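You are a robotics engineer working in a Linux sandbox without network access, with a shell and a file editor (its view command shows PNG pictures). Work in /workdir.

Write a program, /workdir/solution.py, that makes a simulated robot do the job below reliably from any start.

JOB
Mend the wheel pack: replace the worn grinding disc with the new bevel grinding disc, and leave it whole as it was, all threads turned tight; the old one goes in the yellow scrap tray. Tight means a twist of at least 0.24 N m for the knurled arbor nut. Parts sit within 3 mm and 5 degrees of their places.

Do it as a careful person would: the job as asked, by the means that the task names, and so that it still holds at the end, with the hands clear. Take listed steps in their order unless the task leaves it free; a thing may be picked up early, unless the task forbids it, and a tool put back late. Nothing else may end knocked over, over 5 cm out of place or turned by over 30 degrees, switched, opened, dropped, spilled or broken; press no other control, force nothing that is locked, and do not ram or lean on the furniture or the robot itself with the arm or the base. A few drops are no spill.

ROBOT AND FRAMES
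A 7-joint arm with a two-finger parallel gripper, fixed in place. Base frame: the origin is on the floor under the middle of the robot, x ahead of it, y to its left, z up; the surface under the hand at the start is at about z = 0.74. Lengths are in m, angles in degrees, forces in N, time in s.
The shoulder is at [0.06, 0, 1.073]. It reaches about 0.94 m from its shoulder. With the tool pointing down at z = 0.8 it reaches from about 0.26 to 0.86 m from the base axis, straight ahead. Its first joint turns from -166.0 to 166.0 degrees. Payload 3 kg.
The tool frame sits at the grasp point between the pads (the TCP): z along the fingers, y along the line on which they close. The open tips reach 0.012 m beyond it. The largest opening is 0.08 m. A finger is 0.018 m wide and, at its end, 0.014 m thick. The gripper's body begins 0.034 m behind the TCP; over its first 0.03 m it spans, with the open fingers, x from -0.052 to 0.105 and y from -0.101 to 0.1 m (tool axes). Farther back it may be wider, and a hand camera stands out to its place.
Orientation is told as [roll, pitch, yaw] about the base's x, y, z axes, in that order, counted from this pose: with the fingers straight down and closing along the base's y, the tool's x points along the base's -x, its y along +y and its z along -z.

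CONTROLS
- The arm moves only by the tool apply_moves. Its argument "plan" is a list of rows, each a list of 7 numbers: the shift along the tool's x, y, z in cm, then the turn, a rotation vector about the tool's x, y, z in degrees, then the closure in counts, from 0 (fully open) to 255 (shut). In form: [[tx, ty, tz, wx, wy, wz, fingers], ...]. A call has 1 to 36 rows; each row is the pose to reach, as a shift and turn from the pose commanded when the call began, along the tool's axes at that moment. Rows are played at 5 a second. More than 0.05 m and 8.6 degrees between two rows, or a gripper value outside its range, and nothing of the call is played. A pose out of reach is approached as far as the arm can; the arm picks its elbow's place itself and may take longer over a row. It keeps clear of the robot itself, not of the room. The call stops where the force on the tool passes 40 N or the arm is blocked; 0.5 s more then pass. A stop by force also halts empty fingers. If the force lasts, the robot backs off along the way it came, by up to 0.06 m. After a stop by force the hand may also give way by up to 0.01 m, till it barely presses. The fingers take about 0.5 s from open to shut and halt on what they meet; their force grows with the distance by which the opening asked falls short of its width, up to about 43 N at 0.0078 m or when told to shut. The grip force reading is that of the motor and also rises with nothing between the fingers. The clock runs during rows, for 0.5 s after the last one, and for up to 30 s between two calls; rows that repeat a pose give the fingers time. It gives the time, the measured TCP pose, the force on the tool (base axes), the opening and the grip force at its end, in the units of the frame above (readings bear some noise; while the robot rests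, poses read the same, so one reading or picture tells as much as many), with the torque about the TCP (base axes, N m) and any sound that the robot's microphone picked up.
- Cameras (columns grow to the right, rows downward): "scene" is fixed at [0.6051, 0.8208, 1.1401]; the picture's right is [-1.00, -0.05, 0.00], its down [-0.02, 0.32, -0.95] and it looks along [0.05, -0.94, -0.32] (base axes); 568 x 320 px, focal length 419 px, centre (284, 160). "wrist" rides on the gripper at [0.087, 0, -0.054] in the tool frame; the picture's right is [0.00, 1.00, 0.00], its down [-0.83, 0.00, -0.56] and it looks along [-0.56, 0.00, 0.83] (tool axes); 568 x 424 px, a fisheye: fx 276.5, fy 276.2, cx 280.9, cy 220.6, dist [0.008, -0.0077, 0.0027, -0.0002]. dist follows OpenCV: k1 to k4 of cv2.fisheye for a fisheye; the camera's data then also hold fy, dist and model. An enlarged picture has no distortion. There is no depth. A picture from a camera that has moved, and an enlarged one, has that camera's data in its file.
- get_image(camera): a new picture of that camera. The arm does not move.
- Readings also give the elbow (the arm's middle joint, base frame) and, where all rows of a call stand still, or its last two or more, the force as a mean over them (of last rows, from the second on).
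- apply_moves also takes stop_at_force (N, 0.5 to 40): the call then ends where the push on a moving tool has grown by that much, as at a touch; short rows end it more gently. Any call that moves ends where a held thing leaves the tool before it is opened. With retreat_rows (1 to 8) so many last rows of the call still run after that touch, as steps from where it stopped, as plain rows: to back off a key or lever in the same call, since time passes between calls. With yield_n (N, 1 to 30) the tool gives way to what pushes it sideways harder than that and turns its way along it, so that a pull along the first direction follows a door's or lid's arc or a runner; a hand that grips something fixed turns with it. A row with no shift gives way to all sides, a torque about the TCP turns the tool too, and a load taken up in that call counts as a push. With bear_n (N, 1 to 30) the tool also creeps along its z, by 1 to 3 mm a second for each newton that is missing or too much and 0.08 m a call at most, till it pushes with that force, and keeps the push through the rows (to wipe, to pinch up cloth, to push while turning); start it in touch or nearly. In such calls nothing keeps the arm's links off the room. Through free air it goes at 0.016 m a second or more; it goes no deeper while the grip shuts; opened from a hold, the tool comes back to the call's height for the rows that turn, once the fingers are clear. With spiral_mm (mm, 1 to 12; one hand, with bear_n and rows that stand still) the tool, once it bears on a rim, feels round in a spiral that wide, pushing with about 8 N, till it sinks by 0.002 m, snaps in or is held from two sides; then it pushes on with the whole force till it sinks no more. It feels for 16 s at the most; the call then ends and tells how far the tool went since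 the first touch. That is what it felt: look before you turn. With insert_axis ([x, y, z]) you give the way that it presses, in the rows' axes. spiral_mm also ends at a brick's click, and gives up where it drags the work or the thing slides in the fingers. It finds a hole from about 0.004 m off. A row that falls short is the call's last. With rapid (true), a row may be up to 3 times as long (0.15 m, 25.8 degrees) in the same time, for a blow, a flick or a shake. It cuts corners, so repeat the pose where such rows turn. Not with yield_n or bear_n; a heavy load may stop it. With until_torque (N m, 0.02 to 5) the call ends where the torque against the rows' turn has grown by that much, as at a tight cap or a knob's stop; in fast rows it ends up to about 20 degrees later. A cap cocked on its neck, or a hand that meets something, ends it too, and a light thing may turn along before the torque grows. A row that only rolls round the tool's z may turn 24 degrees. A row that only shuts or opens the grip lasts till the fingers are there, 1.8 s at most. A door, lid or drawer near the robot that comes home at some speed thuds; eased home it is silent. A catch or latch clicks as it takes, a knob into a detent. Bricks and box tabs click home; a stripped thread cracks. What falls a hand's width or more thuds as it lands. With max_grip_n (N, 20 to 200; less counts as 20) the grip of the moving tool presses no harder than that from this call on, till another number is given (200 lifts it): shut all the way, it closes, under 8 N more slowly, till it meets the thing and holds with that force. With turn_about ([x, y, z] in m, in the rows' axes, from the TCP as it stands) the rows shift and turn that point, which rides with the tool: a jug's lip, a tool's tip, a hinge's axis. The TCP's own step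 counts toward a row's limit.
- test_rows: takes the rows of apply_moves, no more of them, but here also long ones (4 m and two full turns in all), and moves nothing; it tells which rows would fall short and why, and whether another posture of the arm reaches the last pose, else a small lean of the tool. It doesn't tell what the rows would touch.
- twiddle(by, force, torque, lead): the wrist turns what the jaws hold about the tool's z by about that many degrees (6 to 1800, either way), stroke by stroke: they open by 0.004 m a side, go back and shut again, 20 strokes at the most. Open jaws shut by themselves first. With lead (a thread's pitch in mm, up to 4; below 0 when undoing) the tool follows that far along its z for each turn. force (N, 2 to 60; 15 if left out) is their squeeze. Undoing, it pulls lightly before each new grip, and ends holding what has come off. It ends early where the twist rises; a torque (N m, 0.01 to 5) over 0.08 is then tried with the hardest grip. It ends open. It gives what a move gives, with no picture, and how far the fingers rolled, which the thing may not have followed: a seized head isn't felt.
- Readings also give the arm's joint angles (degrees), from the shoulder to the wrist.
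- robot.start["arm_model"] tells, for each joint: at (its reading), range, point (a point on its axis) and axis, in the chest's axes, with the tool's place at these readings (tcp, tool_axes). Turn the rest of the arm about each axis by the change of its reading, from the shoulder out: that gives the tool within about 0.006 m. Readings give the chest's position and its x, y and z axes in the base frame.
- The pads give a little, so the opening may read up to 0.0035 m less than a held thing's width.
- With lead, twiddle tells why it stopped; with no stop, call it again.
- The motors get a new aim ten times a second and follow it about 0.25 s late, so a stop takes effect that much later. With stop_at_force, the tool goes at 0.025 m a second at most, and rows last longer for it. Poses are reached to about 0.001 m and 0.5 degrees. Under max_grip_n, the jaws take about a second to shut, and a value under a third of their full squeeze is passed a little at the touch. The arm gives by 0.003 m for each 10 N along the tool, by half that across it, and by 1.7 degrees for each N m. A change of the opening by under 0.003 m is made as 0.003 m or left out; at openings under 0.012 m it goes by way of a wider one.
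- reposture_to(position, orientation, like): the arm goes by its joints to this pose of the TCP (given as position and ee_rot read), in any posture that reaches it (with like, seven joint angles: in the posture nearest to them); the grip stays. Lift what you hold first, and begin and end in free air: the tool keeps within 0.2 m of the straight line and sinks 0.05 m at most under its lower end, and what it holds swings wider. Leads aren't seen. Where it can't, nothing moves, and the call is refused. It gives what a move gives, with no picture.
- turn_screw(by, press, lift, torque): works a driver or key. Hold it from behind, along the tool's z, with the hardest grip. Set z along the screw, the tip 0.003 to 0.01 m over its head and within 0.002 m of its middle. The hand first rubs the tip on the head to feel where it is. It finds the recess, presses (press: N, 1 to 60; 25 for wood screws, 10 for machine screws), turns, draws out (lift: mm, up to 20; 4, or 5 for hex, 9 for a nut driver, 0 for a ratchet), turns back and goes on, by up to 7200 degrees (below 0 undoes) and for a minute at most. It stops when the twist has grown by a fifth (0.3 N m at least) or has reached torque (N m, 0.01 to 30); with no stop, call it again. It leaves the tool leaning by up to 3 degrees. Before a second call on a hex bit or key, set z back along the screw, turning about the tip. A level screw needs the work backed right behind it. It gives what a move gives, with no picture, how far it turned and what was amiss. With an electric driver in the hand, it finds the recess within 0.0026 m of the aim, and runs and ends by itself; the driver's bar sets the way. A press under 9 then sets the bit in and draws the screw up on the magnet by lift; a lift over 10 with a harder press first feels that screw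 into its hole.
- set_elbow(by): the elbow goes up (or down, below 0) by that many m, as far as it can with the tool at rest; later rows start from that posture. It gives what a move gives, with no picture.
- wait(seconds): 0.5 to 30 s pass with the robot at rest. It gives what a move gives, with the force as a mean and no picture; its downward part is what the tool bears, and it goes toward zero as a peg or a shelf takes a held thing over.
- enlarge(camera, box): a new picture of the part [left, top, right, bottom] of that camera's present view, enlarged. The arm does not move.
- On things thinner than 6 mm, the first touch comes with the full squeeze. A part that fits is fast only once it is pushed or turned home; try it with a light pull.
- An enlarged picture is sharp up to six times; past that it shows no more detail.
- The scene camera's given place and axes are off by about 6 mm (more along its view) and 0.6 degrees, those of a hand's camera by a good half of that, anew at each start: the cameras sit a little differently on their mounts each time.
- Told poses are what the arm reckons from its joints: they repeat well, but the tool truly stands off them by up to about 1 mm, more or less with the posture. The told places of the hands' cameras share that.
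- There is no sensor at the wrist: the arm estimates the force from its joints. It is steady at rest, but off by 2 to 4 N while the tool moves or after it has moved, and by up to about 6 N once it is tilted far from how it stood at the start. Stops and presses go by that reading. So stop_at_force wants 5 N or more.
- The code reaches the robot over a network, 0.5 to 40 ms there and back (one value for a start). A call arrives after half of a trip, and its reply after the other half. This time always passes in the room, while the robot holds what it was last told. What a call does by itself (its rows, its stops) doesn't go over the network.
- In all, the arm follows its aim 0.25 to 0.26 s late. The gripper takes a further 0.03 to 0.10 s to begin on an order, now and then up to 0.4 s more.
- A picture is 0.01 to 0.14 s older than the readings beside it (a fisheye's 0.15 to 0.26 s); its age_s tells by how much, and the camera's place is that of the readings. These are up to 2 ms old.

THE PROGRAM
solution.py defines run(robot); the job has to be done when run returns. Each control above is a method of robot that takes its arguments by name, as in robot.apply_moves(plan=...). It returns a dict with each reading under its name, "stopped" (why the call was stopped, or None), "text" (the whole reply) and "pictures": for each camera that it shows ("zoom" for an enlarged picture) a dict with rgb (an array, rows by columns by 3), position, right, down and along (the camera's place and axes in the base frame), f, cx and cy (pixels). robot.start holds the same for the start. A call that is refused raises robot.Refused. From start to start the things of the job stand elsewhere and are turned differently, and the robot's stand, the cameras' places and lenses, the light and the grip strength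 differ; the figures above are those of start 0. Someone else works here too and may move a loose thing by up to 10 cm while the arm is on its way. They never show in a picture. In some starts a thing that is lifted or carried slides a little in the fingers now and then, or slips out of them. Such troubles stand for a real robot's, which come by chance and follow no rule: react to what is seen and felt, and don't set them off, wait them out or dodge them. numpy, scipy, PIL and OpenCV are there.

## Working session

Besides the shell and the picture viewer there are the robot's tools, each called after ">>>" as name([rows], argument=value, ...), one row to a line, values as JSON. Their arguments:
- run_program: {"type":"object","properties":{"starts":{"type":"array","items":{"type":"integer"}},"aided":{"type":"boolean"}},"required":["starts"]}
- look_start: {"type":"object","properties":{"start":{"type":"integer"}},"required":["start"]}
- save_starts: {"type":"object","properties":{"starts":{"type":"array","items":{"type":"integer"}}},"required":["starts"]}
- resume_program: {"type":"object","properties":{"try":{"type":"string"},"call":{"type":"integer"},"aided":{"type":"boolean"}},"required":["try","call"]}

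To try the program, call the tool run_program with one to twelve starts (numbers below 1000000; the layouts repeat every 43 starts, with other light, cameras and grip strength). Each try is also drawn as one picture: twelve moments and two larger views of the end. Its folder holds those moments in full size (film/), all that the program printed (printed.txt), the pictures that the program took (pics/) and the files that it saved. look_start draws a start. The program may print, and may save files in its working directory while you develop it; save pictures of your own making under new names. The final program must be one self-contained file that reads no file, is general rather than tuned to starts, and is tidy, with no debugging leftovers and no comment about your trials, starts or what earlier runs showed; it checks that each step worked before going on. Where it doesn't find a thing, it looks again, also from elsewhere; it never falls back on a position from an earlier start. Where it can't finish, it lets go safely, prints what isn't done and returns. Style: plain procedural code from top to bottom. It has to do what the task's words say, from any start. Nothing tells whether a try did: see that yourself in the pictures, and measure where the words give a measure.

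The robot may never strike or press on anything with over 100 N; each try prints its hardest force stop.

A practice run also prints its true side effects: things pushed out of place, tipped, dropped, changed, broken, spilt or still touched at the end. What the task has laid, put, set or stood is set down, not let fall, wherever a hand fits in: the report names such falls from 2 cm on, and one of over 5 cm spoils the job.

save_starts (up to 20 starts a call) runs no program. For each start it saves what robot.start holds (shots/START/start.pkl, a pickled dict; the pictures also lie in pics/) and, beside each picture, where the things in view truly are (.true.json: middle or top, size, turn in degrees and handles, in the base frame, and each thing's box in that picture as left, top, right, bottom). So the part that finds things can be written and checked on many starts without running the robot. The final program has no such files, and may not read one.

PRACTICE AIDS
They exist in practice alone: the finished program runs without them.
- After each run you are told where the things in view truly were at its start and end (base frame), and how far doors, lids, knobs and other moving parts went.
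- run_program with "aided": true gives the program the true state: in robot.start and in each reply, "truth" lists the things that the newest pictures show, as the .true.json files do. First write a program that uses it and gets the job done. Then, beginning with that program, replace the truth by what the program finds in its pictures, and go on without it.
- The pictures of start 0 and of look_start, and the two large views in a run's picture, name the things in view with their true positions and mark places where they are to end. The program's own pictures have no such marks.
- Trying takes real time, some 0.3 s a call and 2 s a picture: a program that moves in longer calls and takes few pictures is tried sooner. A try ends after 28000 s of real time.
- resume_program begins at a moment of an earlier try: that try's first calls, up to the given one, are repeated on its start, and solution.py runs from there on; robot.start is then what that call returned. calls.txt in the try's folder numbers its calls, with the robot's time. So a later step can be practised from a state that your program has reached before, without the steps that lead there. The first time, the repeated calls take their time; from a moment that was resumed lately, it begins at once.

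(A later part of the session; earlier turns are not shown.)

```bash
cd /workdir; mkdir -p v; cat > mont.py <<'E'
import json,pickle,numpy as np,cv2
def load(s):
    d=pickle.load(open(f'shots/{s}/start.pkl','rb'))
    th={c:{t['name']:t for t in json.load(open(f'shots/{s}/pics/000_{c}.true.json'))['things']} for c in ('scene','wrist')}
    return d,th
if __name__=='__main__':
  for k in range(0,44,12):
    ims=[]
    for s in range(k,k+12):
        if s>45: ims.append(np.zeros((320,568,3),np.uint8)); continue
        d,th=load(s); im=d['pictures']['scene']['rgb'][:,:,::-1].copy()
        cv2.putText(im,str(s),(5,25),0,.8,(0,0,255),2); ims.append(im)
    cv2.imwrite(f'v/scene{k}.png',np.vstack([np.hstack(ims[i:i+3]) for i in range(0,12,3)]))
  ims=[]
  for s in range(48):
    if s>45: ims.append(np.zeros((200,200,3),np.uint8)); continue
    d,th=load(s); im=d['pictures']['scene']['rgb'][:,:,::-1]
    b=th['scene'].get('bevel grinding disc',{}).get('box')
    if b is None: o=np.zeros((200,200,3),np.uint8)
    else:
        c=((b[0]+b[2])/2,(b[1]+b[3])/2)
        o=cv2.resize(cv2.getRectSubPix(np.ascontiguousarray(im),(66,66),c),(200,200),interpolation=cv2.INTER_CUBIC)
    cv2.putText(o,str(s),(5,25),0,.8,(0,0,255),2); ims.append(o)
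  cv2.imwrite(f'v/disc.png',np.vstack([np.hstack(ims[i:i+8]) for i in range(0,48,8)]))
E
python3 mont.py
```

```text
(no output)
```

View /workdir/v/scene0.png

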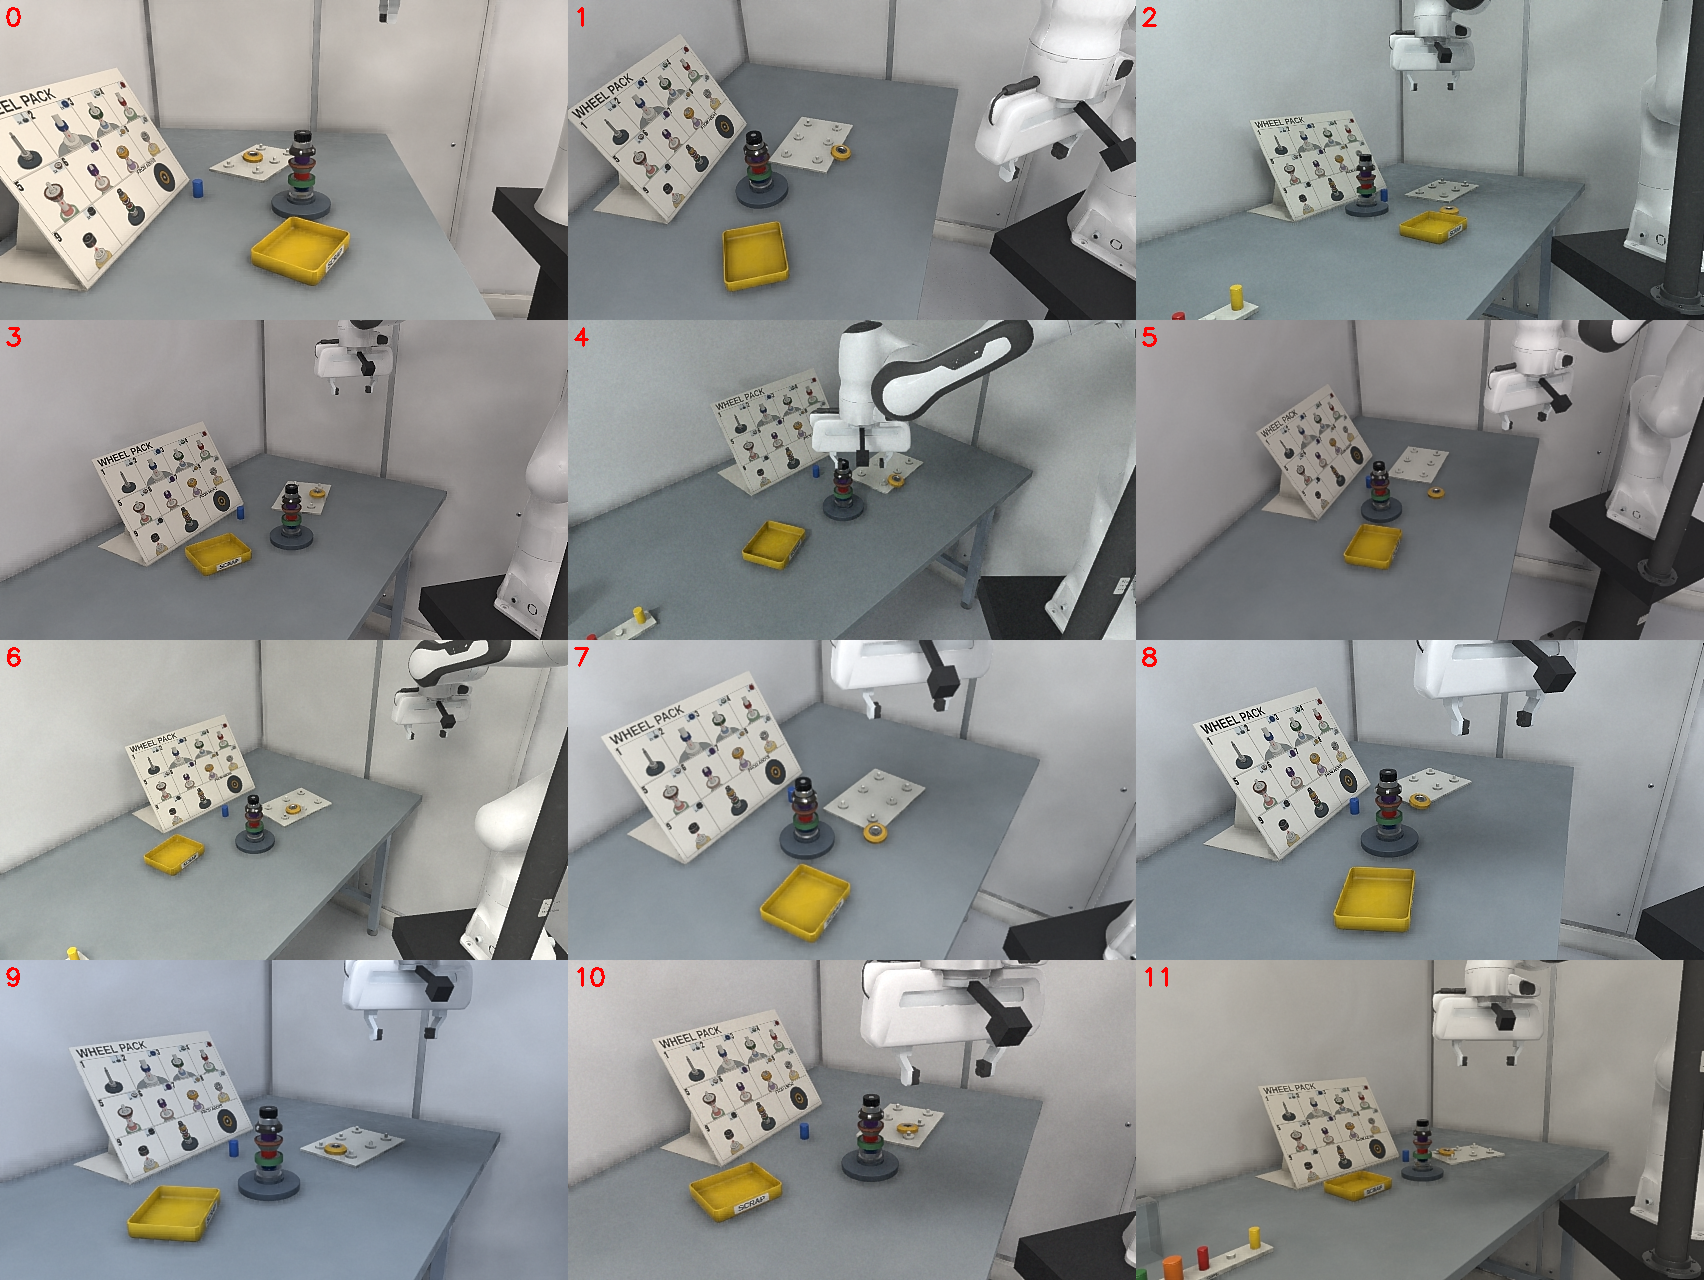

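View /workdir/v/disc.png

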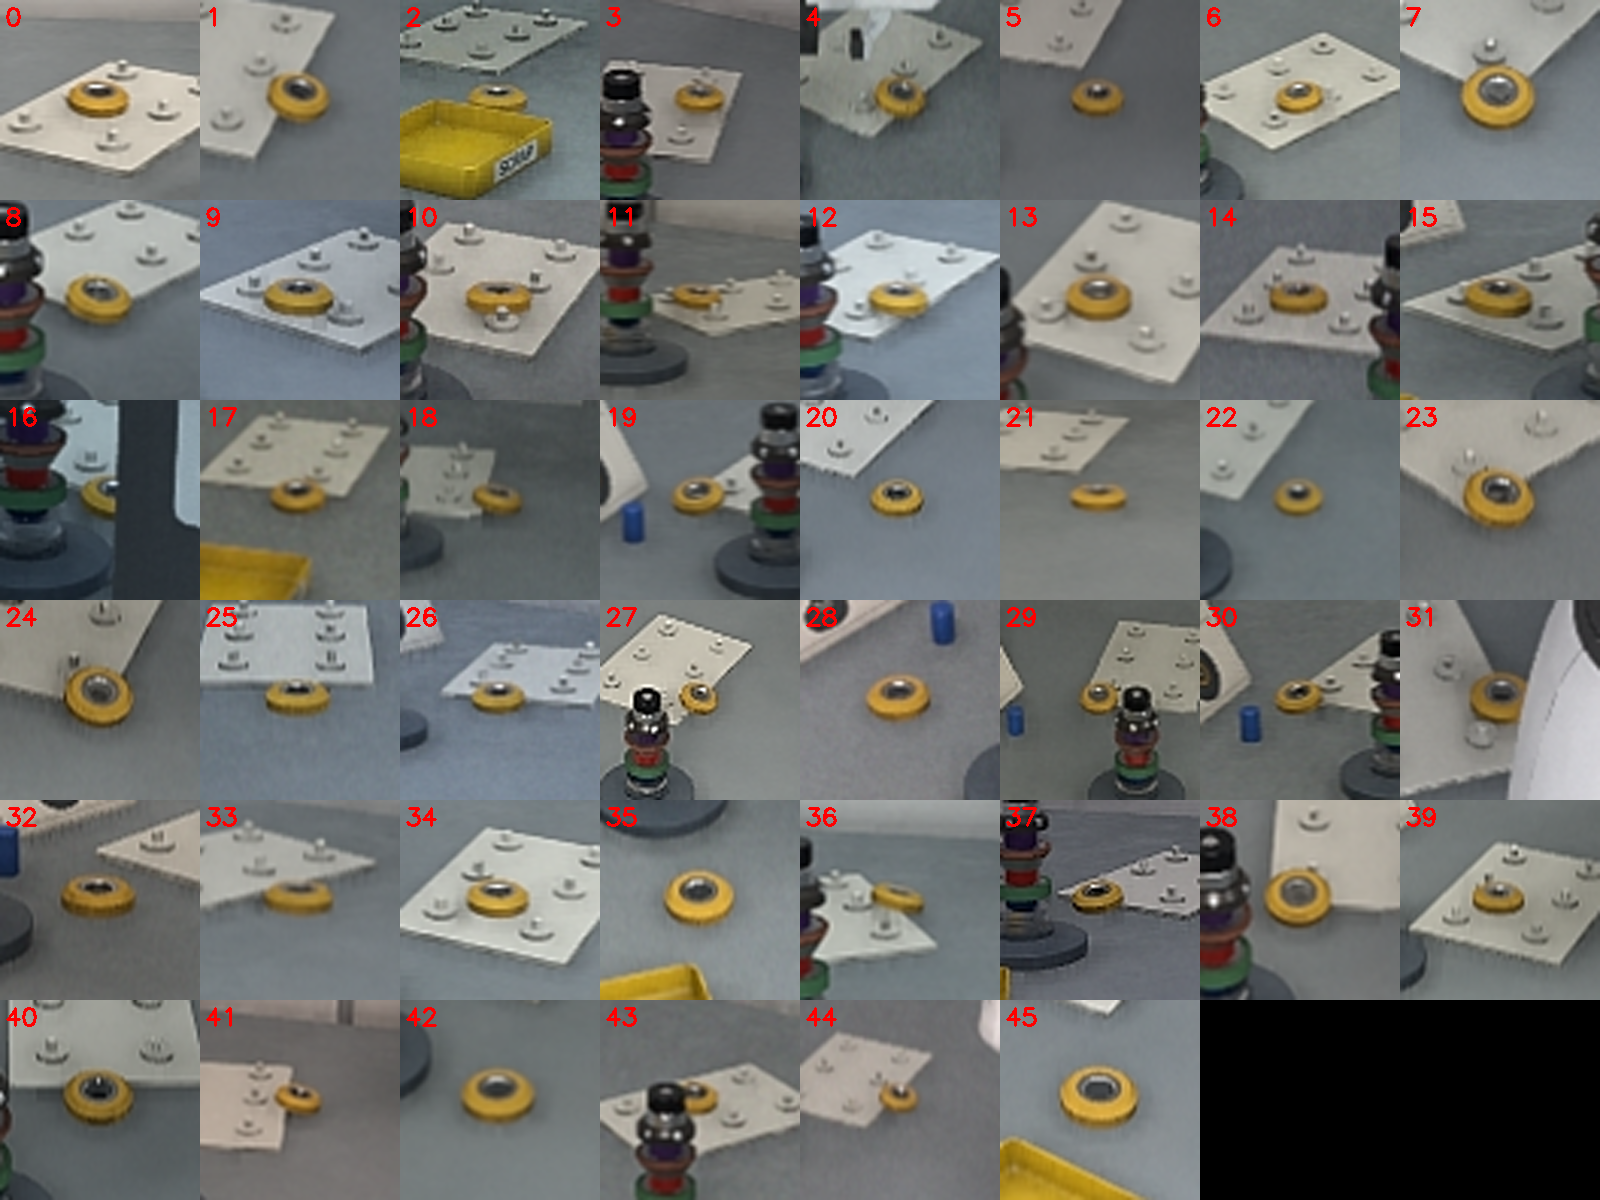

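```bash
cd /workdir; cat > lib0.py <<'E'
import numpy as np, cv2, pickle
from scipy.spatial.transform import Rotation as Rot
R0=np.diag([-1.,1,-1])
def rot_of(e): return Rot.from_euler('xyz',e,degrees=True).as_matrix()@R0
def ori(yaw,pitch=0): return Rot.from_euler('z',yaw,degrees=True).as_matrix()@Rot.from_euler('y',pitch,degrees=True).as_matrix()@R0
S={}
def note(r,tag=''):
    S['r']=r
    print(tag,'t',r['time_s'],'p',r['position'],r['ee_rot'],'F',r['ft_force'],'T',r['ft_torque'],'o',r['opening'],r['gripper_force'],'st',r['stopped'],list(r.get('pictures',{})))
    return r
def go(robot,p,R=None,g=None,step=0.03,rstep=7,hold=0,tag='go',**kw):
    r=S['r']; p0=np.array(r['position']); Ra=rot_of(r['ee_rot'])
    if R is None: R=Ra
    if g is None: g=S.get('g',0)
    S['g']=g
    d=Ra.T@(np.array(p)-p0); w=Rot.from_matrix(Ra.T@R).as_rotvec(degrees=True)
    n=int(max(1,np.ceil(np.linalg.norm(d)/step),np.ceil(np.linalg.norm(w)/rstep)))
    rows=[[*(d*100*k/n),*(w*k/n),g] for k in range(1,n+1)]
    rows+= [rows[-1]]*hold
    return note(robot.apply_moves(plan=[[float(x) for x in q] for q in rows],**kw),tag)
def truth(r,name):
    for t in r['truth']:
        if t['name']==name: return t
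def proj(cam,P):
    P=np.atleast_2d(P)-cam['position']
    x,y,z=P@cam['right'],P@cam['down'],P@cam['along']
    if cam.get('model')=='fisheye':
        r=np.hypot(x,y); th=np.arctan2(r,z); k=cam['dist']
        td=th*(1+k[0]*th**2+k[1]*th**4+k[2]*th**6+k[3]*th**8)/np.maximum(r,1e-12)
        return np.stack([cam['cx']+cam['f']*x*td,cam['cy']+cam['fy']*y*td],-1)
    return np.stack([cam['cx']+cam['f']*x/z,cam['cy']+cam.get('fy',cam['f'])*y/z],-1)
def zoom(robot,name,cam,P,half):
    u,v=proj(cam,P)[0]
    return robot.enlarge(camera=name,box=[int(u-half),int(v-half),int(u+half),int(v+half)])
E
cat lib0.py > solution.py; cat >> solution.py <<'E'
def run(robot):
    r=note(robot.start)
    print(r['truth'])
    A=np.array(truth(r,'knurled arbor nut')['centre']); D=np.array(truth(r,'bevel grinding disc')['centre'])
    sc=r['pictures']['scene']
    z=zoom(robot,'scene',sc,A-[0,0,.06],45); print(z['text']); print({k:(v.shape if k=='rgb' else v) for k,v in z['pictures']['zoom'].items()})
    robot.enlarge(camera='scene',box=[0,60,200,300])
    r=go(robot,A+[0,0,.08],ori(0),hold=1); print(r['text'])
    r=robot.get_image(camera='wrist'); print(r['text']);w=r['pictures']['wrist']
    z=zoom(robot,'wrist',w,A,60); print({k:(v.shape if k=='rgb' else v) for k,v in z['pictures']['zoom'].items()})
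    r=go(robot,A+[0,0,.025],ori(0),hold=1)
    w=robot.get_image(camera='wrist')['pictures']['wrist']
    z=zoom(robot,'wrist',w,A-[0,0,.02],110)
    r=go(robot,A+[0,0,.15],ori(0),hold=1)
    w=robot.get_image(camera='wrist')['pictures']['wrist']
    robot.enlarge(camera='wrist',box=[150,150,420,380])
    r=go(robot,D+[0,0,.25],ori(0),hold=1)
    r=go(robot,D+[0.03,0,.06],ori(0),hold=1)
    w=robot.get_image(camera='wrist')['pictures']['wrist']
    z=zoom(robot,'wrist',w,D,80)
    r=go(robot,D+[0.0,0,.025],ori(0),hold=1)
    w=robot.get_image(camera='wrist')['pictures']['wrist']
    z=zoom(robot,'wrist',w,D,100)
E
```

```text
(no output)
```

>>> run_program(starts=[0], aided=true)

```text
start 0: the program ran to its end; ended at 11 s after 18 calls; force stops 0; side effects: none; picture: runs/005_start0/film.png
truly, at the start (base frame, m): grinding arbor middle [0.619, 0.014, 0.822], turned -79.0 degrees; blue spacer middle [0.619, 0.014, 0.792], turned -79.0 degrees; flat grinding disc middle [0.619, 0.014, 0.804], turned -79.0 degrees; red spacer middle [0.619, 0.014, 0.817], turned -79.0 degrees; conical grinding disc middle [0.619, 0.014, 0.834], turned -79.0 degrees; purple spacer middle [0.619, 0.014, 0.853], turned -79.0 degrees; bevel grinding disc middle [0.755, -0.247, 0.759], turned 98.0 degrees; clamp flange middle [0.619, 0.014, 0.882], turned -79.0 degrees; knurled arbor nut middle [0.619, 0.014, 0.896], turned -79.0 degrees; worn grinding disc middle [0.619, 0.014, 0.869], turned -79.0 degrees; yellow scrap tray top [0.613, 0.195, 0.744], turned -117.0 degrees
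truly, at the end (base frame, m): grinding arbor middle [0.619, 0.014, 0.822], turned -79.0 degrees; blue spacer middle [0.619, 0.014, 0.792], turned -79.0 degrees; flat grinding disc middle [0.619, 0.014, 0.804], turned -79.0 degrees; red spacer middle [0.619, 0.014, 0.817], turned -79.0 degrees; conical grinding disc middle [0.619, 0.014, 0.834], turned -79.0 degrees; purple spacer middle [0.619, 0.014, 0.853], turned -79.0 degrees; bevel grinding disc middle [0.755, -0.247, 0.759], turned 98.0 degrees; clamp flange middle [0.619, 0.014, 0.882], turned -79.0 degrees; knurled arbor nut middle [0.619, 0.014, 0.896], turned -79.0 degrees; worn grinding disc middle [0.619, 0.014, 0.869], turned -79.0 degrees; yellow scrap tray top [0.613, 0.195, 0.744], turned -117.0 degrees; peg board middle [0.737, -0.248, 0.752], turned -115.0 degrees; blue sealing cap middle [0.847, -0.025, 0.758], turned -100.0 degrees; leaflet middle [1.001, 0.099, 0.873], turned -95.0 degrees
, 0.014, 0.853], 'size': [0.032, 0.032, 0.018], 'yaw': -79.0, 'tilt': 0, 'foot_top_z': [0.844, 0.862]}, {'name': 'bevel grinding disc', 'centre': [0.755, -0.247, 0.759], 'size': [0.054, 0.054, 0.014], 'yaw': 98.0, 'tilt': 8, 'foot_top_z': [0.746, 0.771]}, {'name': 'clamp flange', 'centre': [0.619, 0.014, 0.882], 'size': [0.037, 0.037, 0.012], 'yaw': -79.0, 'tilt': 0, 'foot_top_z': [0.876, 0.888]}, {'name': 'knurled arbor nut', 'centre': [0.619, 0.014, 0.896], 'size': [0.034, 0.034, 0.017], 'yaw': -79.0, 'tilt': 0, 'foot_top_z': [0.888, 0.905]}, {'name': 'worn grinding disc', 'centre': [0.619, 0.014, 0.869], 'size': [0.054, 0.054, 0.014], 'yaw': -79.0, 'tilt': 0, 'foot_top_z': [0.862, 0.876]}, {'name': 'yellow scrap tray', 'top': [0.613, 0.195, 0.744], 'size': [0.134, 0.114], 'yaw': -117.0}]
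3.56 times; it has an f, cx and cy of its own
{'position': array([0.6051, 0.8208, 1.1401]), 'right': array([-0.9985, -0.0544,  0.    ]), 'down': array([-0.0176,  0.3236, -0.946 ]), 'along': array([ 0.0514, -0.9446, -0.324 ]), 'f': 1490.3, 'cx': 234.2, 'cy': 117.3, 'age_s': 0.108, 'rgb': (320, 568, 3)}
go t 2.5 p [0.6188, 0.014, 0.9765] [0.0, 0.0, 0.0] F [-0.6, -0.2, -0.6] T [-0.06, -0.16, -0.08] o 0.08 0.1 st None []
time_s: 2.5
position: [0.6188, 0.014, 0.9765]
ee_rot: [0.0, 0.0, 0.0]
ft_force: [-0.6, -0.2, -0.6]
ft_torque: [-0.06, -0.16, -0.08]
opening: 0.08
gripper_force: 0.1
joint angles: [-6.6, 8.4, 8.2, 122.8, -1.6, 48.9, 2.5]
elbow: [0.188, -0.0032, 1.3739]
joints allow a turn about the tool's z of: [120.0, -210.0]
chest position: [0.0002, 0.0001, 1.0732]
chest axes: [[1.0, 0.0, 0.0], [0.0, 1.0, 0.0], [0.0, 0.0, 1.0]]
taken
{'position': array([0.5313, 0.0131, 1.0296]), 'right': array([-1.2e-03,  1.0e+00,  5.0e-04]), 'down': array([8.268e-01, 7.000e-04, 5.624e-01]), 'along': array([ 0.5624,  0.0011, -0.8268]), 'f': 1266.0, 'cx': 278.5, 'cy': 306.4, 'age_s': 0.225, 'rgb': (568, 568, 3)}
go t 3.7 p [0.6191, 0.0135, 0.9208] [0.0, 0.0, 0.0] F [-0.3, -0.8, -1.4] T [0.05, -0.15, -0.05] o 0.08 0.1 st None []
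go t 5.4 p [0.6188, 0.0145, 1.046] [0.0, 0.0, 0.0] F [-0.7, 1.1, -2.1] T [-0.21, -0.04, -0.06] o 0.08 0.1 st None []
go t 8.2 p [0.755, -0.2473, 1.0082] [0.0, 0.0, 0.0] F [0.0, 2.0, -3.1] T [-0.32, -0.14, -0.09] o 0.08 0.1 st None []
go t 10.3 p [0.7852, -0.2467, 0.8194] [0.0, 0.0, 0.0] F [0.3, -0.1, -3.0] T [-0.05, 0.0, -0.17] o 0.08 0.0 st None []
go t 11.4 p [0.755, -0.247, 0.7848] [0.0, -0.1, 0.0] F [-0.1, -0.4, -0.2] T [0.02, -0.04, -0.12] o 0.08 0.1 st None []
```

```bash
cd /workdir; ls runs/005_start0 runs/005_start0/pics; cat runs/005_start0/calls.txt; cat > m.py <<'E'
import sys,cv2,numpy as np
# m.py out cols height files...
out,cols,H=sys.argv[1],int(sys.argv[2]),int(sys.argv[3]); ims=[]
for f in sys.argv[4:]:
    im=cv2.imread(f); s=H/im.shape[0]; im=cv2.resize(im,None,fx=s,fy=s,interpolation=cv2.INTER_AREA if s<1 else cv2.INTER_CUBIC)
    cv2.putText(im,'/'.join(f.split('/')[-3::2])[:-4],(3,14),0,.45,(0,0,255),1); ims.append(im[:H])
W=max(i.shape[1] for i in ims)
ims=[np.pad(i,((0,H-i.shape[0]),(0,W-i.shape[1]),(0,0))) for i in ims]
while len(ims)%cols: ims.append(ims[0]*0)
cv2.imwrite(out,np.vstack([np.hstack(ims[i:i+cols]) for i in range(0,len(ims),cols)]))
E
python3 m.py v/a.png 3 560 runs/005_start0/pics/*zoom*.png
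```

```text
runs/005_start0:
calls.txt
film
film.png
pics
printed.txt
solution.py

runs/005_start0/pics:
000_scene.json
000_scene.png
000_wrist.json
000_wrist.png
001_zoom.json
001_zoom.png
002_zoom.json
002_zoom.png
004_wrist.json
004_wrist.png
005_zoom.json
005_zoom.png
007_wrist.json
007_wrist.png
008_zoom.json
008_zoom.png
011_wrist.json
011_wrist.png
012_zoom.json
012_zoom.png
015_wrist.json
015_wrist.png
016_zoom.json
016_zoom.png
019_wrist.json
019_wrist.png
020_zoom.json
020_zoom.png
1 0.0 s enlarge
2 0.0 s enlarge
3 2.5 s apply_moves
4 2.6 s get_image
5 2.6 s enlarge
6 3.7 s apply_moves
7 3.7 s get_image
8 3.7 s enlarge
9 5.4 s apply_moves
10 5.4 s get_image
11 5.4 s enlarge
12 8.2 s apply_moves
13 10.3 s apply_moves
14 10.3 s get_image
15 10.3 s enlarge
16 11.4 s apply_moves
17 11.4 s get_image
18 11.4 s enlarge
```

View /workdir/v/a.png

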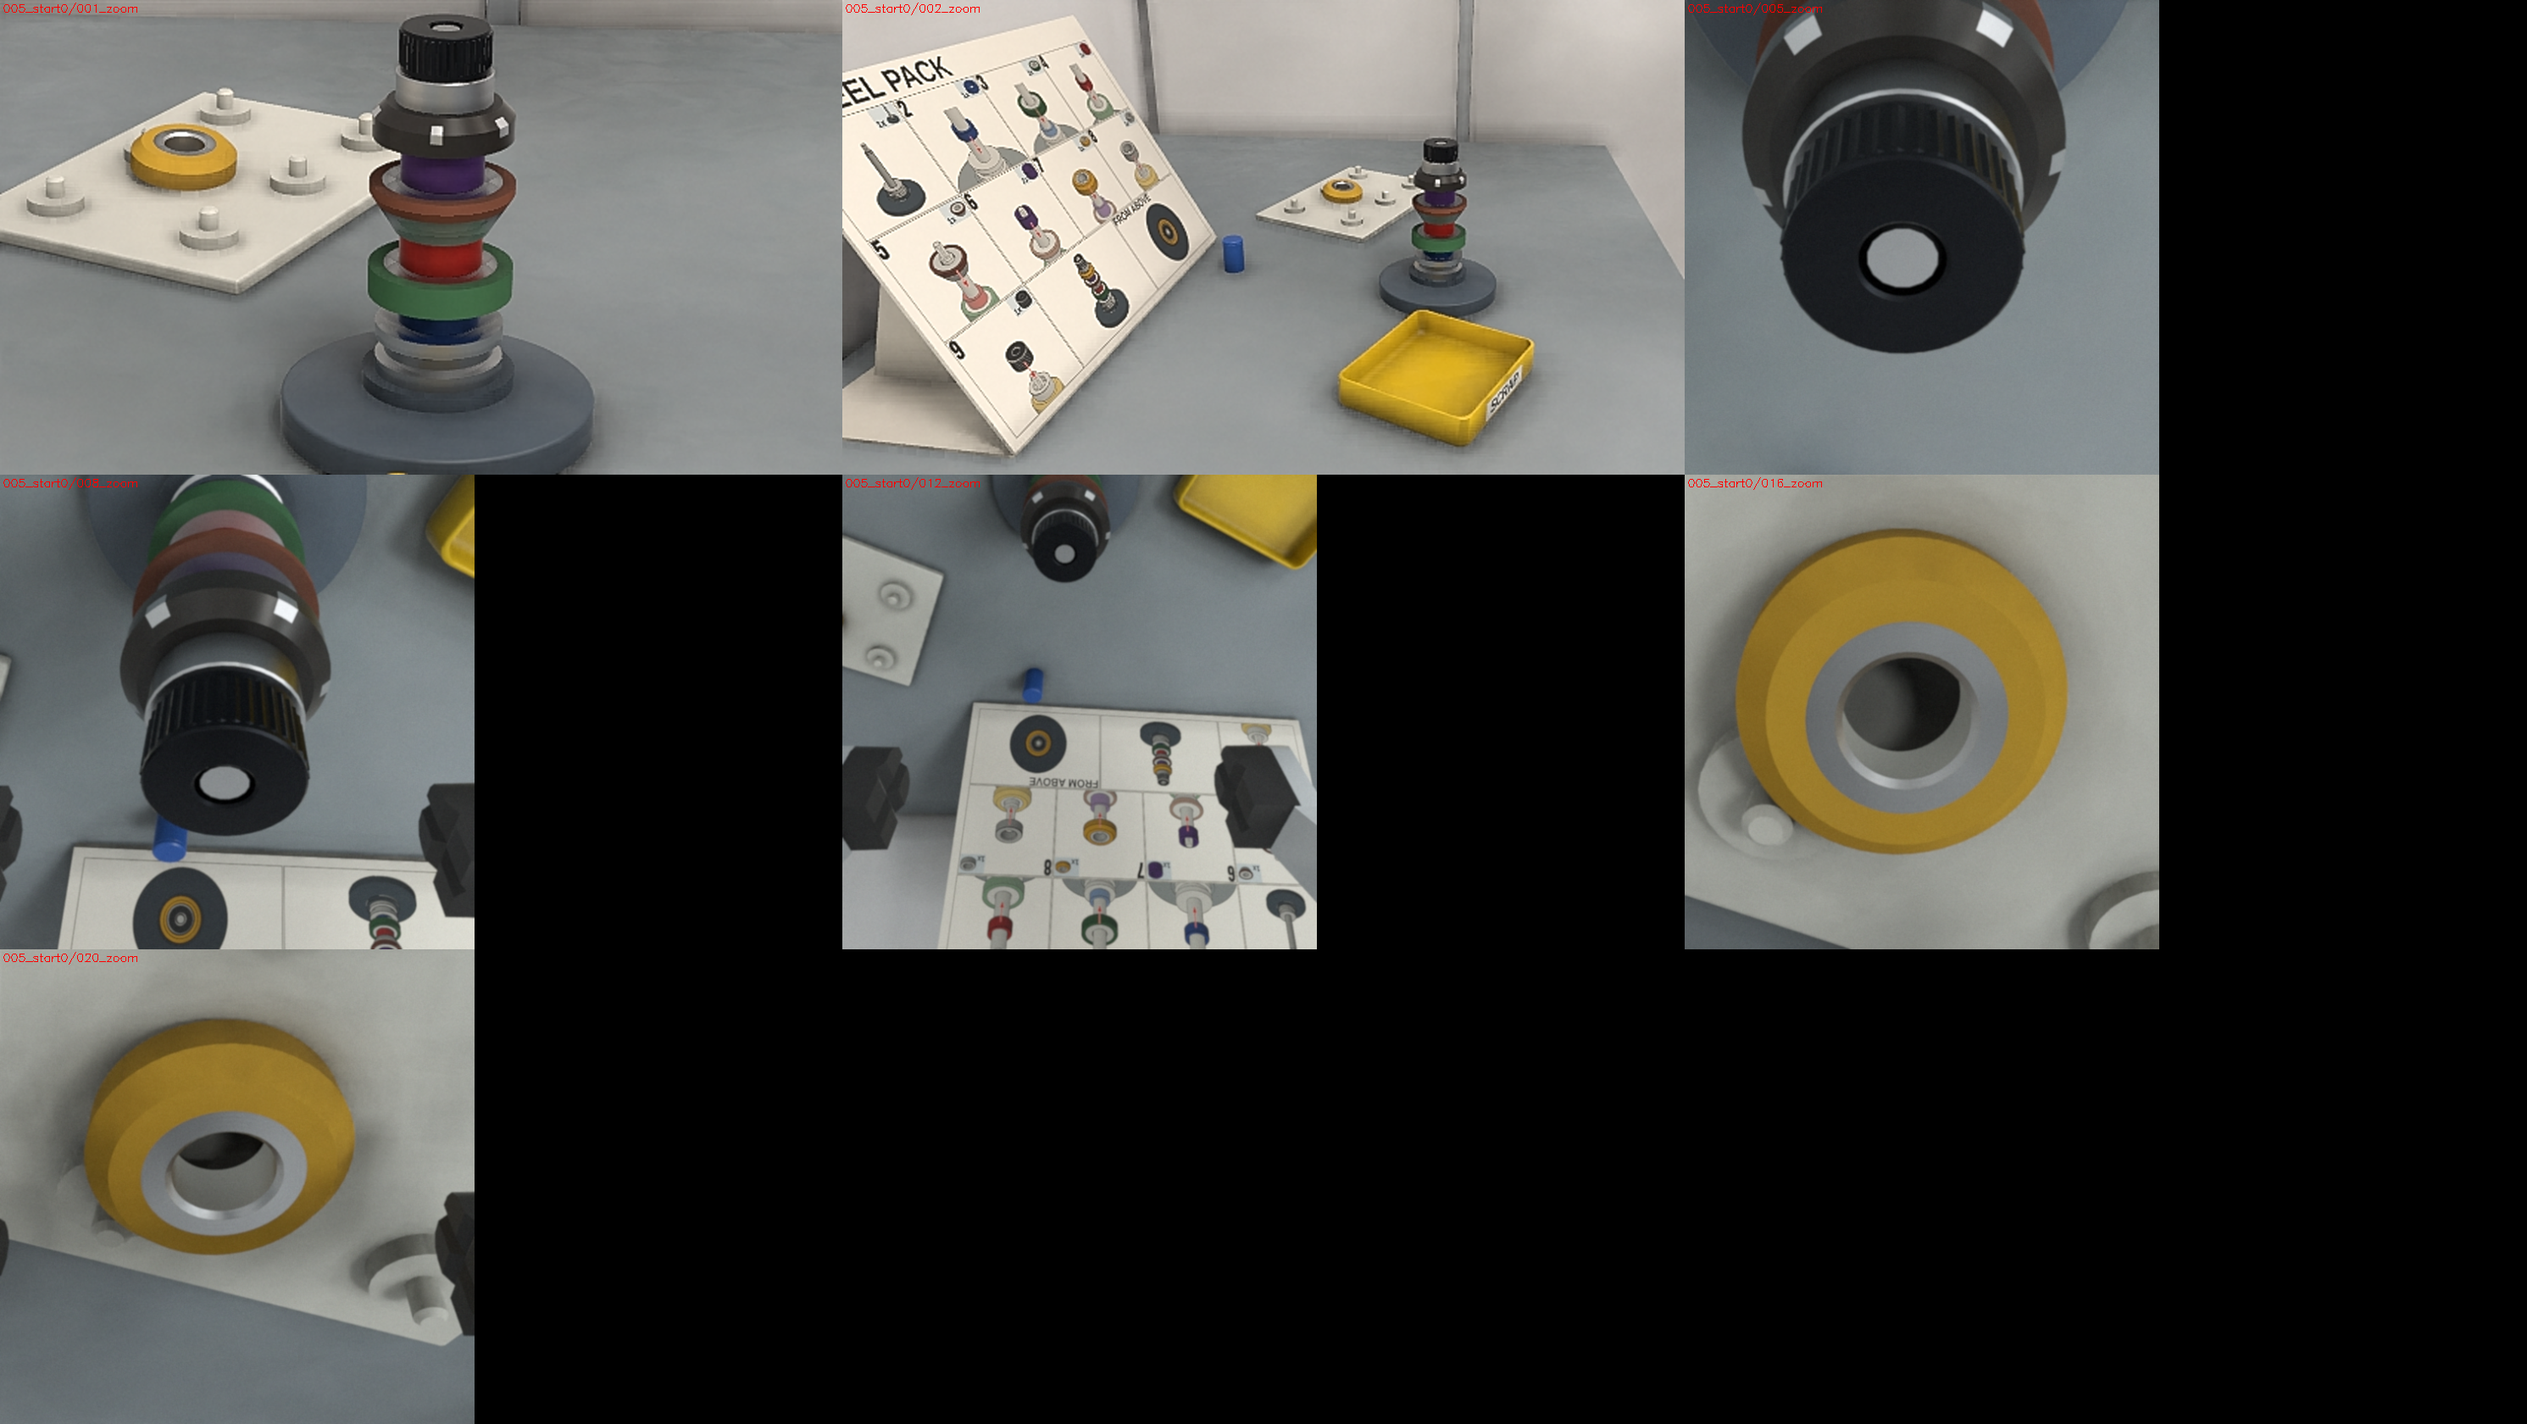

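```bash
cd /workdir; cat lib0.py > solution.py; cat >> solution.py <<'E'
def run(robot):
    r=note(robot.start)
    A=np.array(truth(r,'knurled arbor nut')['centre']); D=np.array(truth(r,'bevel grinding disc')['centre'])
    sc=r['pictures']['scene']
    r=go(robot,A+[0,0,.06],ori(0),hold=1)
    zoom(robot,'scene',sc,A+[0,0,.04],40)
    r=go(robot,[A[0],A[1],.9025],ori(0),hold=1,g=100)
    r=go(robot,[A[0],A[1],.9025],ori(0),hold=2,g=255)
    zoom(robot,'scene',sc,A,27)
    robot.enlarge(camera='wrist',box=[180,250,380,424])
    for i in range(4):
        r=note(robot.twiddle(by=-720,force=30,lead=-1.5,torque=1.0),'tw'); print(r['text'][:60], [ (k,v) for k,v in r.items() if k not in ('text','truth','joint angles','elbow','chest axes','chest position')])
        z=zoom(robot,'scene',sc,A,27)
        print([ (t['name'],t['centre'],t['yaw']) for t in z.get('truth',[]) if t['name'] in ('knurled arbor nut','grinding arbor','clamp flange')])
        if r['opening']<0.036: break
    print(r['text'])
E
```

```text
(no output)
```

>>> run_program(starts=[0], aided=true)

```text
start 0: the program ran to its end; ended at 196 s after 14 calls; force stops 0; side effects: pack nut is still touched; picture: runs/006_start0/film.png
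truly, at the start (base frame, m): grinding arbor middle [0.619, 0.014, 0.822], turned -79.0 degrees; blue spacer middle [0.619, 0.014, 0.792], turned -79.0 degrees; flat grinding disc middle [0.619, 0.014, 0.804], turned -79.0 degrees; red spacer middle [0.619, 0.014, 0.817], turned -79.0 degrees; conical grinding disc middle [0.619, 0.014, 0.834], turned -79.0 degrees; purple spacer middle [0.619, 0.014, 0.853], turned -79.0 degrees; bevel grinding disc middle [0.755, -0.247, 0.759], turned 98.0 degrees; clamp flange middle [0.619, 0.014, 0.882], turned -79.0 degrees; knurled arbor nut middle [0.619, 0.014, 0.896], turned -79.0 degrees; worn grinding disc middle [0.619, 0.014, 0.869], turned -79.0 degrees; yellow scrap tray top [0.613, 0.195, 0.744], turned -117.0 degrees
truly, at the end (base frame, m): grinding arbor middle [0.619, 0.014, 0.822], turned -79.0 degrees; blue spacer middle [0.619, 0.014, 0.792], turned -79.0 degrees; flat grinding disc middle [0.619, 0.014, 0.804], turned -79.0 degrees; red spacer middle [0.619, 0.014, 0.817], turned -79.0 degrees; conical grinding disc middle [0.619, 0.014, 0.834], turned -79.0 degrees; purple spacer middle [0.619, 0.014, 0.853], turned -79.0 degrees; bevel grinding disc middle [0.755, -0.247, 0.759], turned 98.0 degrees; clamp flange middle [0.619, 0.014, 0.882], turned -79.0 degrees; knurled arbor nut middle [0.619, 0.014, 0.912], turned 146.0 degrees; worn grinding disc middle [0.619, 0.014, 0.869], turned -79.0 degrees; yellow scrap tray top [0.613, 0.195, 0.744], turned -117.0 degrees; scrap tray middle [0.613, 0.195, 0.754], turned -117.0 degrees; blue sealing cap middle [0.847, -0.025, 0.758], turned -100.0 degrees; peg board middle [0.737, -0.248, 0.752], turned -115.0 degrees; leaflet middle [1.001, 0.099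, 0.873], turned -95.0 degrees
-77.0)]
tw t 118.1 p [0.6192, 0.0142, 0.9104] [0.1, 0.2, -179.2] F [0.1, 0.5, -2.1] T [-0.1, -0.05, -0.02] o 0.0506 0.0 st None []
time_s: 118.1
position: [0.6192, 0.0142, 0.9104]
ee_rot: [0. [('stopped', None), ('time_s', 118.1), ('position', [0.6192, 0.0142, 0.9104]), ('ee_rot', [0.1, 0.2, -179.2]), ('ft_force', [0.1, 0.5, -2.1]), ('mean force', [-0.03, 0.47, -2.06]), ('ft_torque', [-0.1, -0.05, -0.02]), ('opening', 0.0506), ('gripper_force', 0.0), ('fingers rolled', -720.0), ('strokes', 5), ('pictures', {})]
[('grinding arbor', [0.619, 0.014, 0.822], -79.0), ('clamp flange', [0.619, 0.014, 0.882], -79.0), ('knurled arbor nut', [0.619, 0.014, 0.903], -75.0)]
tw t 178.9 p [0.6195, 0.0142, 0.9135] [-0.5, 0.1, -178.6] F [0.2, 1.7, -1.5] T [-0.21, 0.02, -0.06] o 0.0506 0.1 st None []
time_s: 178.9
position: [0.6195, 0.0142, 0.9135]
ee_rot: [-0 [('stopped', None), ('time_s', 178.9), ('position', [0.6195, 0.0142, 0.9135]), ('ee_rot', [-0.5, 0.1, -178.6]), ('ft_force', [0.2, 1.7, -1.5]), ('mean force', [0.13, 1.71, -1.47]), ('ft_torque', [-0.21, 0.02, -0.06]), ('opening', 0.0506), ('gripper_force', 0.1), ('fingers rolled', -720.0), ('strokes', 5), ('pictures', {})]
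[('grinding arbor', [0.619, 0.014, 0.822], -79.0), ('clamp flange', [0.619, 0.014, 0.882], -79.0), ('knurled arbor nut', [0.619, 0.014, 0.907], -74.0)]
tw t 196.5 p [0.6188, 0.0144, 0.9184] [-0.1, 0.6, -138.5] F [1.9, 0.0, -3.6] T [-0.24, 0.05, -0.11] o 0.0326 26.2 st it has come off its thread and is still held []
time_s: 196.5
position: [0.6188, 0.0144, 0.9184]
ee_rot: [-0 [('stopped', 'it has come off its thread and is still held'), ('time_s', 196.5), ('position', [0.6188, 0.0144, 0.9184]), ('ee_rot', [-0.1, 0.6, -138.5]), ('ft_force', [1.9, 0.0, -3.6]), ('ft_torque', [-0.24, 0.05, -0.11]), ('opening', 0.0326), ('gripper_force', 26.2), ('fingers rolled', -220.0), ('strokes', 2), ('pictures', {})]
[('grinding arbor', [0.619, 0.014, 0.822], -79.0), ('clamp flange', [0.619, 0.014, 0.882], -79.0), ('knurled arbor nut', [0.619, 0.014, 0.912], 146.0)]
time_s: 196.5
position: [0.6188, 0.0144, 0.9184]
ee_rot: [-0.1, 0.6, -138.5]
ft_force: [1.9, 0.0, -3.6]
ft_torque: [-0.24, 0.05, -0.11]
opening: 0.0326
gripper_force: 26.2
joint angles: [-44.6, 20.0, 46.6, 124.5, -20.6, 43.0, -205.9]
elbow: [0.2169, -0.0711, 1.3512]
chest position: [0.0002, 0.0001, 1.0732]
chest axes: [[1.0, 0.0, 0.0], [0.0, 1.0, 0.0], [0.0, 0.0, 1.0]]
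fingers rolled: -220.0
strokes: 2
stopped: it has come off its thread and is still held
```

```bash
cd /workdir; cut -c1-400 runs/006_start0/printed.txt | head -20; python3 m.py v/a.png 3 320 runs/006_start0/pics/*zoom*.png
```

```text
 t 0.0 p [0.4551, -0.1038, 1.1183] [0.0, 0.0, 0.0] F [0.0, 0.0, 0.0] T [0.0, 0.0, 0.0] o 0.08 0.1 st None ['scene', 'wrist']
go t 2.5 p [0.6186, 0.0146, 0.9559] [0.0, 0.0, 0.1] F [-0.7, -0.7, -0.4] T [-0.02, -0.2, -0.08] o 0.08 0.1 st None []
go t 3.6 p [0.6188, 0.0137, 0.9027] [0.0, 0.0, 0.1] F [-0.4, -1.4, -1.3] T [0.05, -0.15, -0.07] o 0.049 0.0 st None []
go t 5.2 p [0.6189, 0.0141, 0.9026] [0.0, 0.0, 0.1] F [0.1, 1.1, -1.6] T [0.17, -0.09, -0.09] o 0.033 42.7 st None []
tw t 57.0 p [0.6192, 0.0143, 0.9066] [0.3, -0.1, -179.6] F [1.0, 0.0, -1.0] T [0.02, -0.03, -0.03] o 0.0509 0.1 st None []
time_s: 57.0
position: [0.6192, 0.0143, 0.9066]
ee_rot: [0.3 [('stopped', None), ('time_s', 57.0), ('position', [0.6192, 0.0143, 0.9066]), ('ee_rot', [0.3, -0.1, -179.6]), ('ft_force', [1.0, 0.0, -1.0]), ('mean force', [1.02, -0.1, -1.04]), ('ft_torque', [0.02, -0.03, -0.03]), ('opening', 0.0509), ('gripper_force', 0.1), ('fingers rolled', -720.0), ('strokes', 5), ('pictures', {})]
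[('grinding arbor', [0.619, 0.014, 0.822], -79.0), ('clamp flange', [0.619, 0.014, 0.882], -79.0), ('knurled arbor nut', [0.619, 0.014, 0.9], -77.0)]
tw t 118.1 p [0.6192, 0.0142, 0.9104] [0.1, 0.2, -179.2] F [0.1, 0.5, -2.1] T [-0.1, -0.05, -0.02] o 0.0506 0.0 st None []
time_s: 118.1
position: [0.6192, 0.0142, 0.9104]
ee_rot: [0. [('stopped', None), ('time_s', 118.1), ('position', [0.6192, 0.0142, 0.9104]), ('ee_rot', [0.1, 0.2, -179.2]), ('ft_force', [0.1, 0.5, -2.1]), ('mean force', [-0.03, 0.47, -2.06]), ('ft_torque', [-0.1, -0.05, -0.02]), ('opening', 0.0506), ('gripper_force', 0.0), ('fingers rolled', -720.0), ('strokes', 5), ('pictures', {})]
[('grinding arbor', [0.619, 0.014, 0.822], -79.0), ('clamp flange', [0.619, 0.014, 0.882], -79.0), ('knurled arbor nut', [0.619, 0.014, 0.903], -75.0)]
tw t 178.9 p [0.6195, 0.0142, 0.9135] [-0.5, 0.1, -178.6] F [0.2, 1.7, -1.5] T [-0.21, 0.02, -0.06] o 0.0506 0.1 st None []
time_s: 178.9
position: [0.6195, 0.0142, 0.9135]
ee_rot: [-0 [('stopped', None), ('time_s', 178.9), ('position', [0.6195, 0.0142, 0.9135]), ('ee_rot', [-0.5, 0.1, -178.6]), ('ft_force', [0.2, 1.7, -1.5]), ('mean force', [0.13, 1.71, -1.47]), ('ft_torque', [-0.21, 0.02, -0.06]), ('opening', 0.0506), ('gripper_force', 0.1), ('fingers rolled', -720.0), ('strokes', 5), ('pictures', {})]
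[('grinding arbor', [0.619, 0.014, 0.822], -79.0), ('clamp flange', [0.619, 0.014, 0.882], -79.0), ('knurled arbor nut', [0.619, 0.014, 0.907], -74.0)]
tw t 196.5 p [0.6188, 0.0144, 0.9184] [-0.1, 0.6, -138.5] F [1.9, 0.0, -3.6] T [-0.24, 0.05, -0.11] o 0.0326 26.2 st it has come off its thread and is still held []
```

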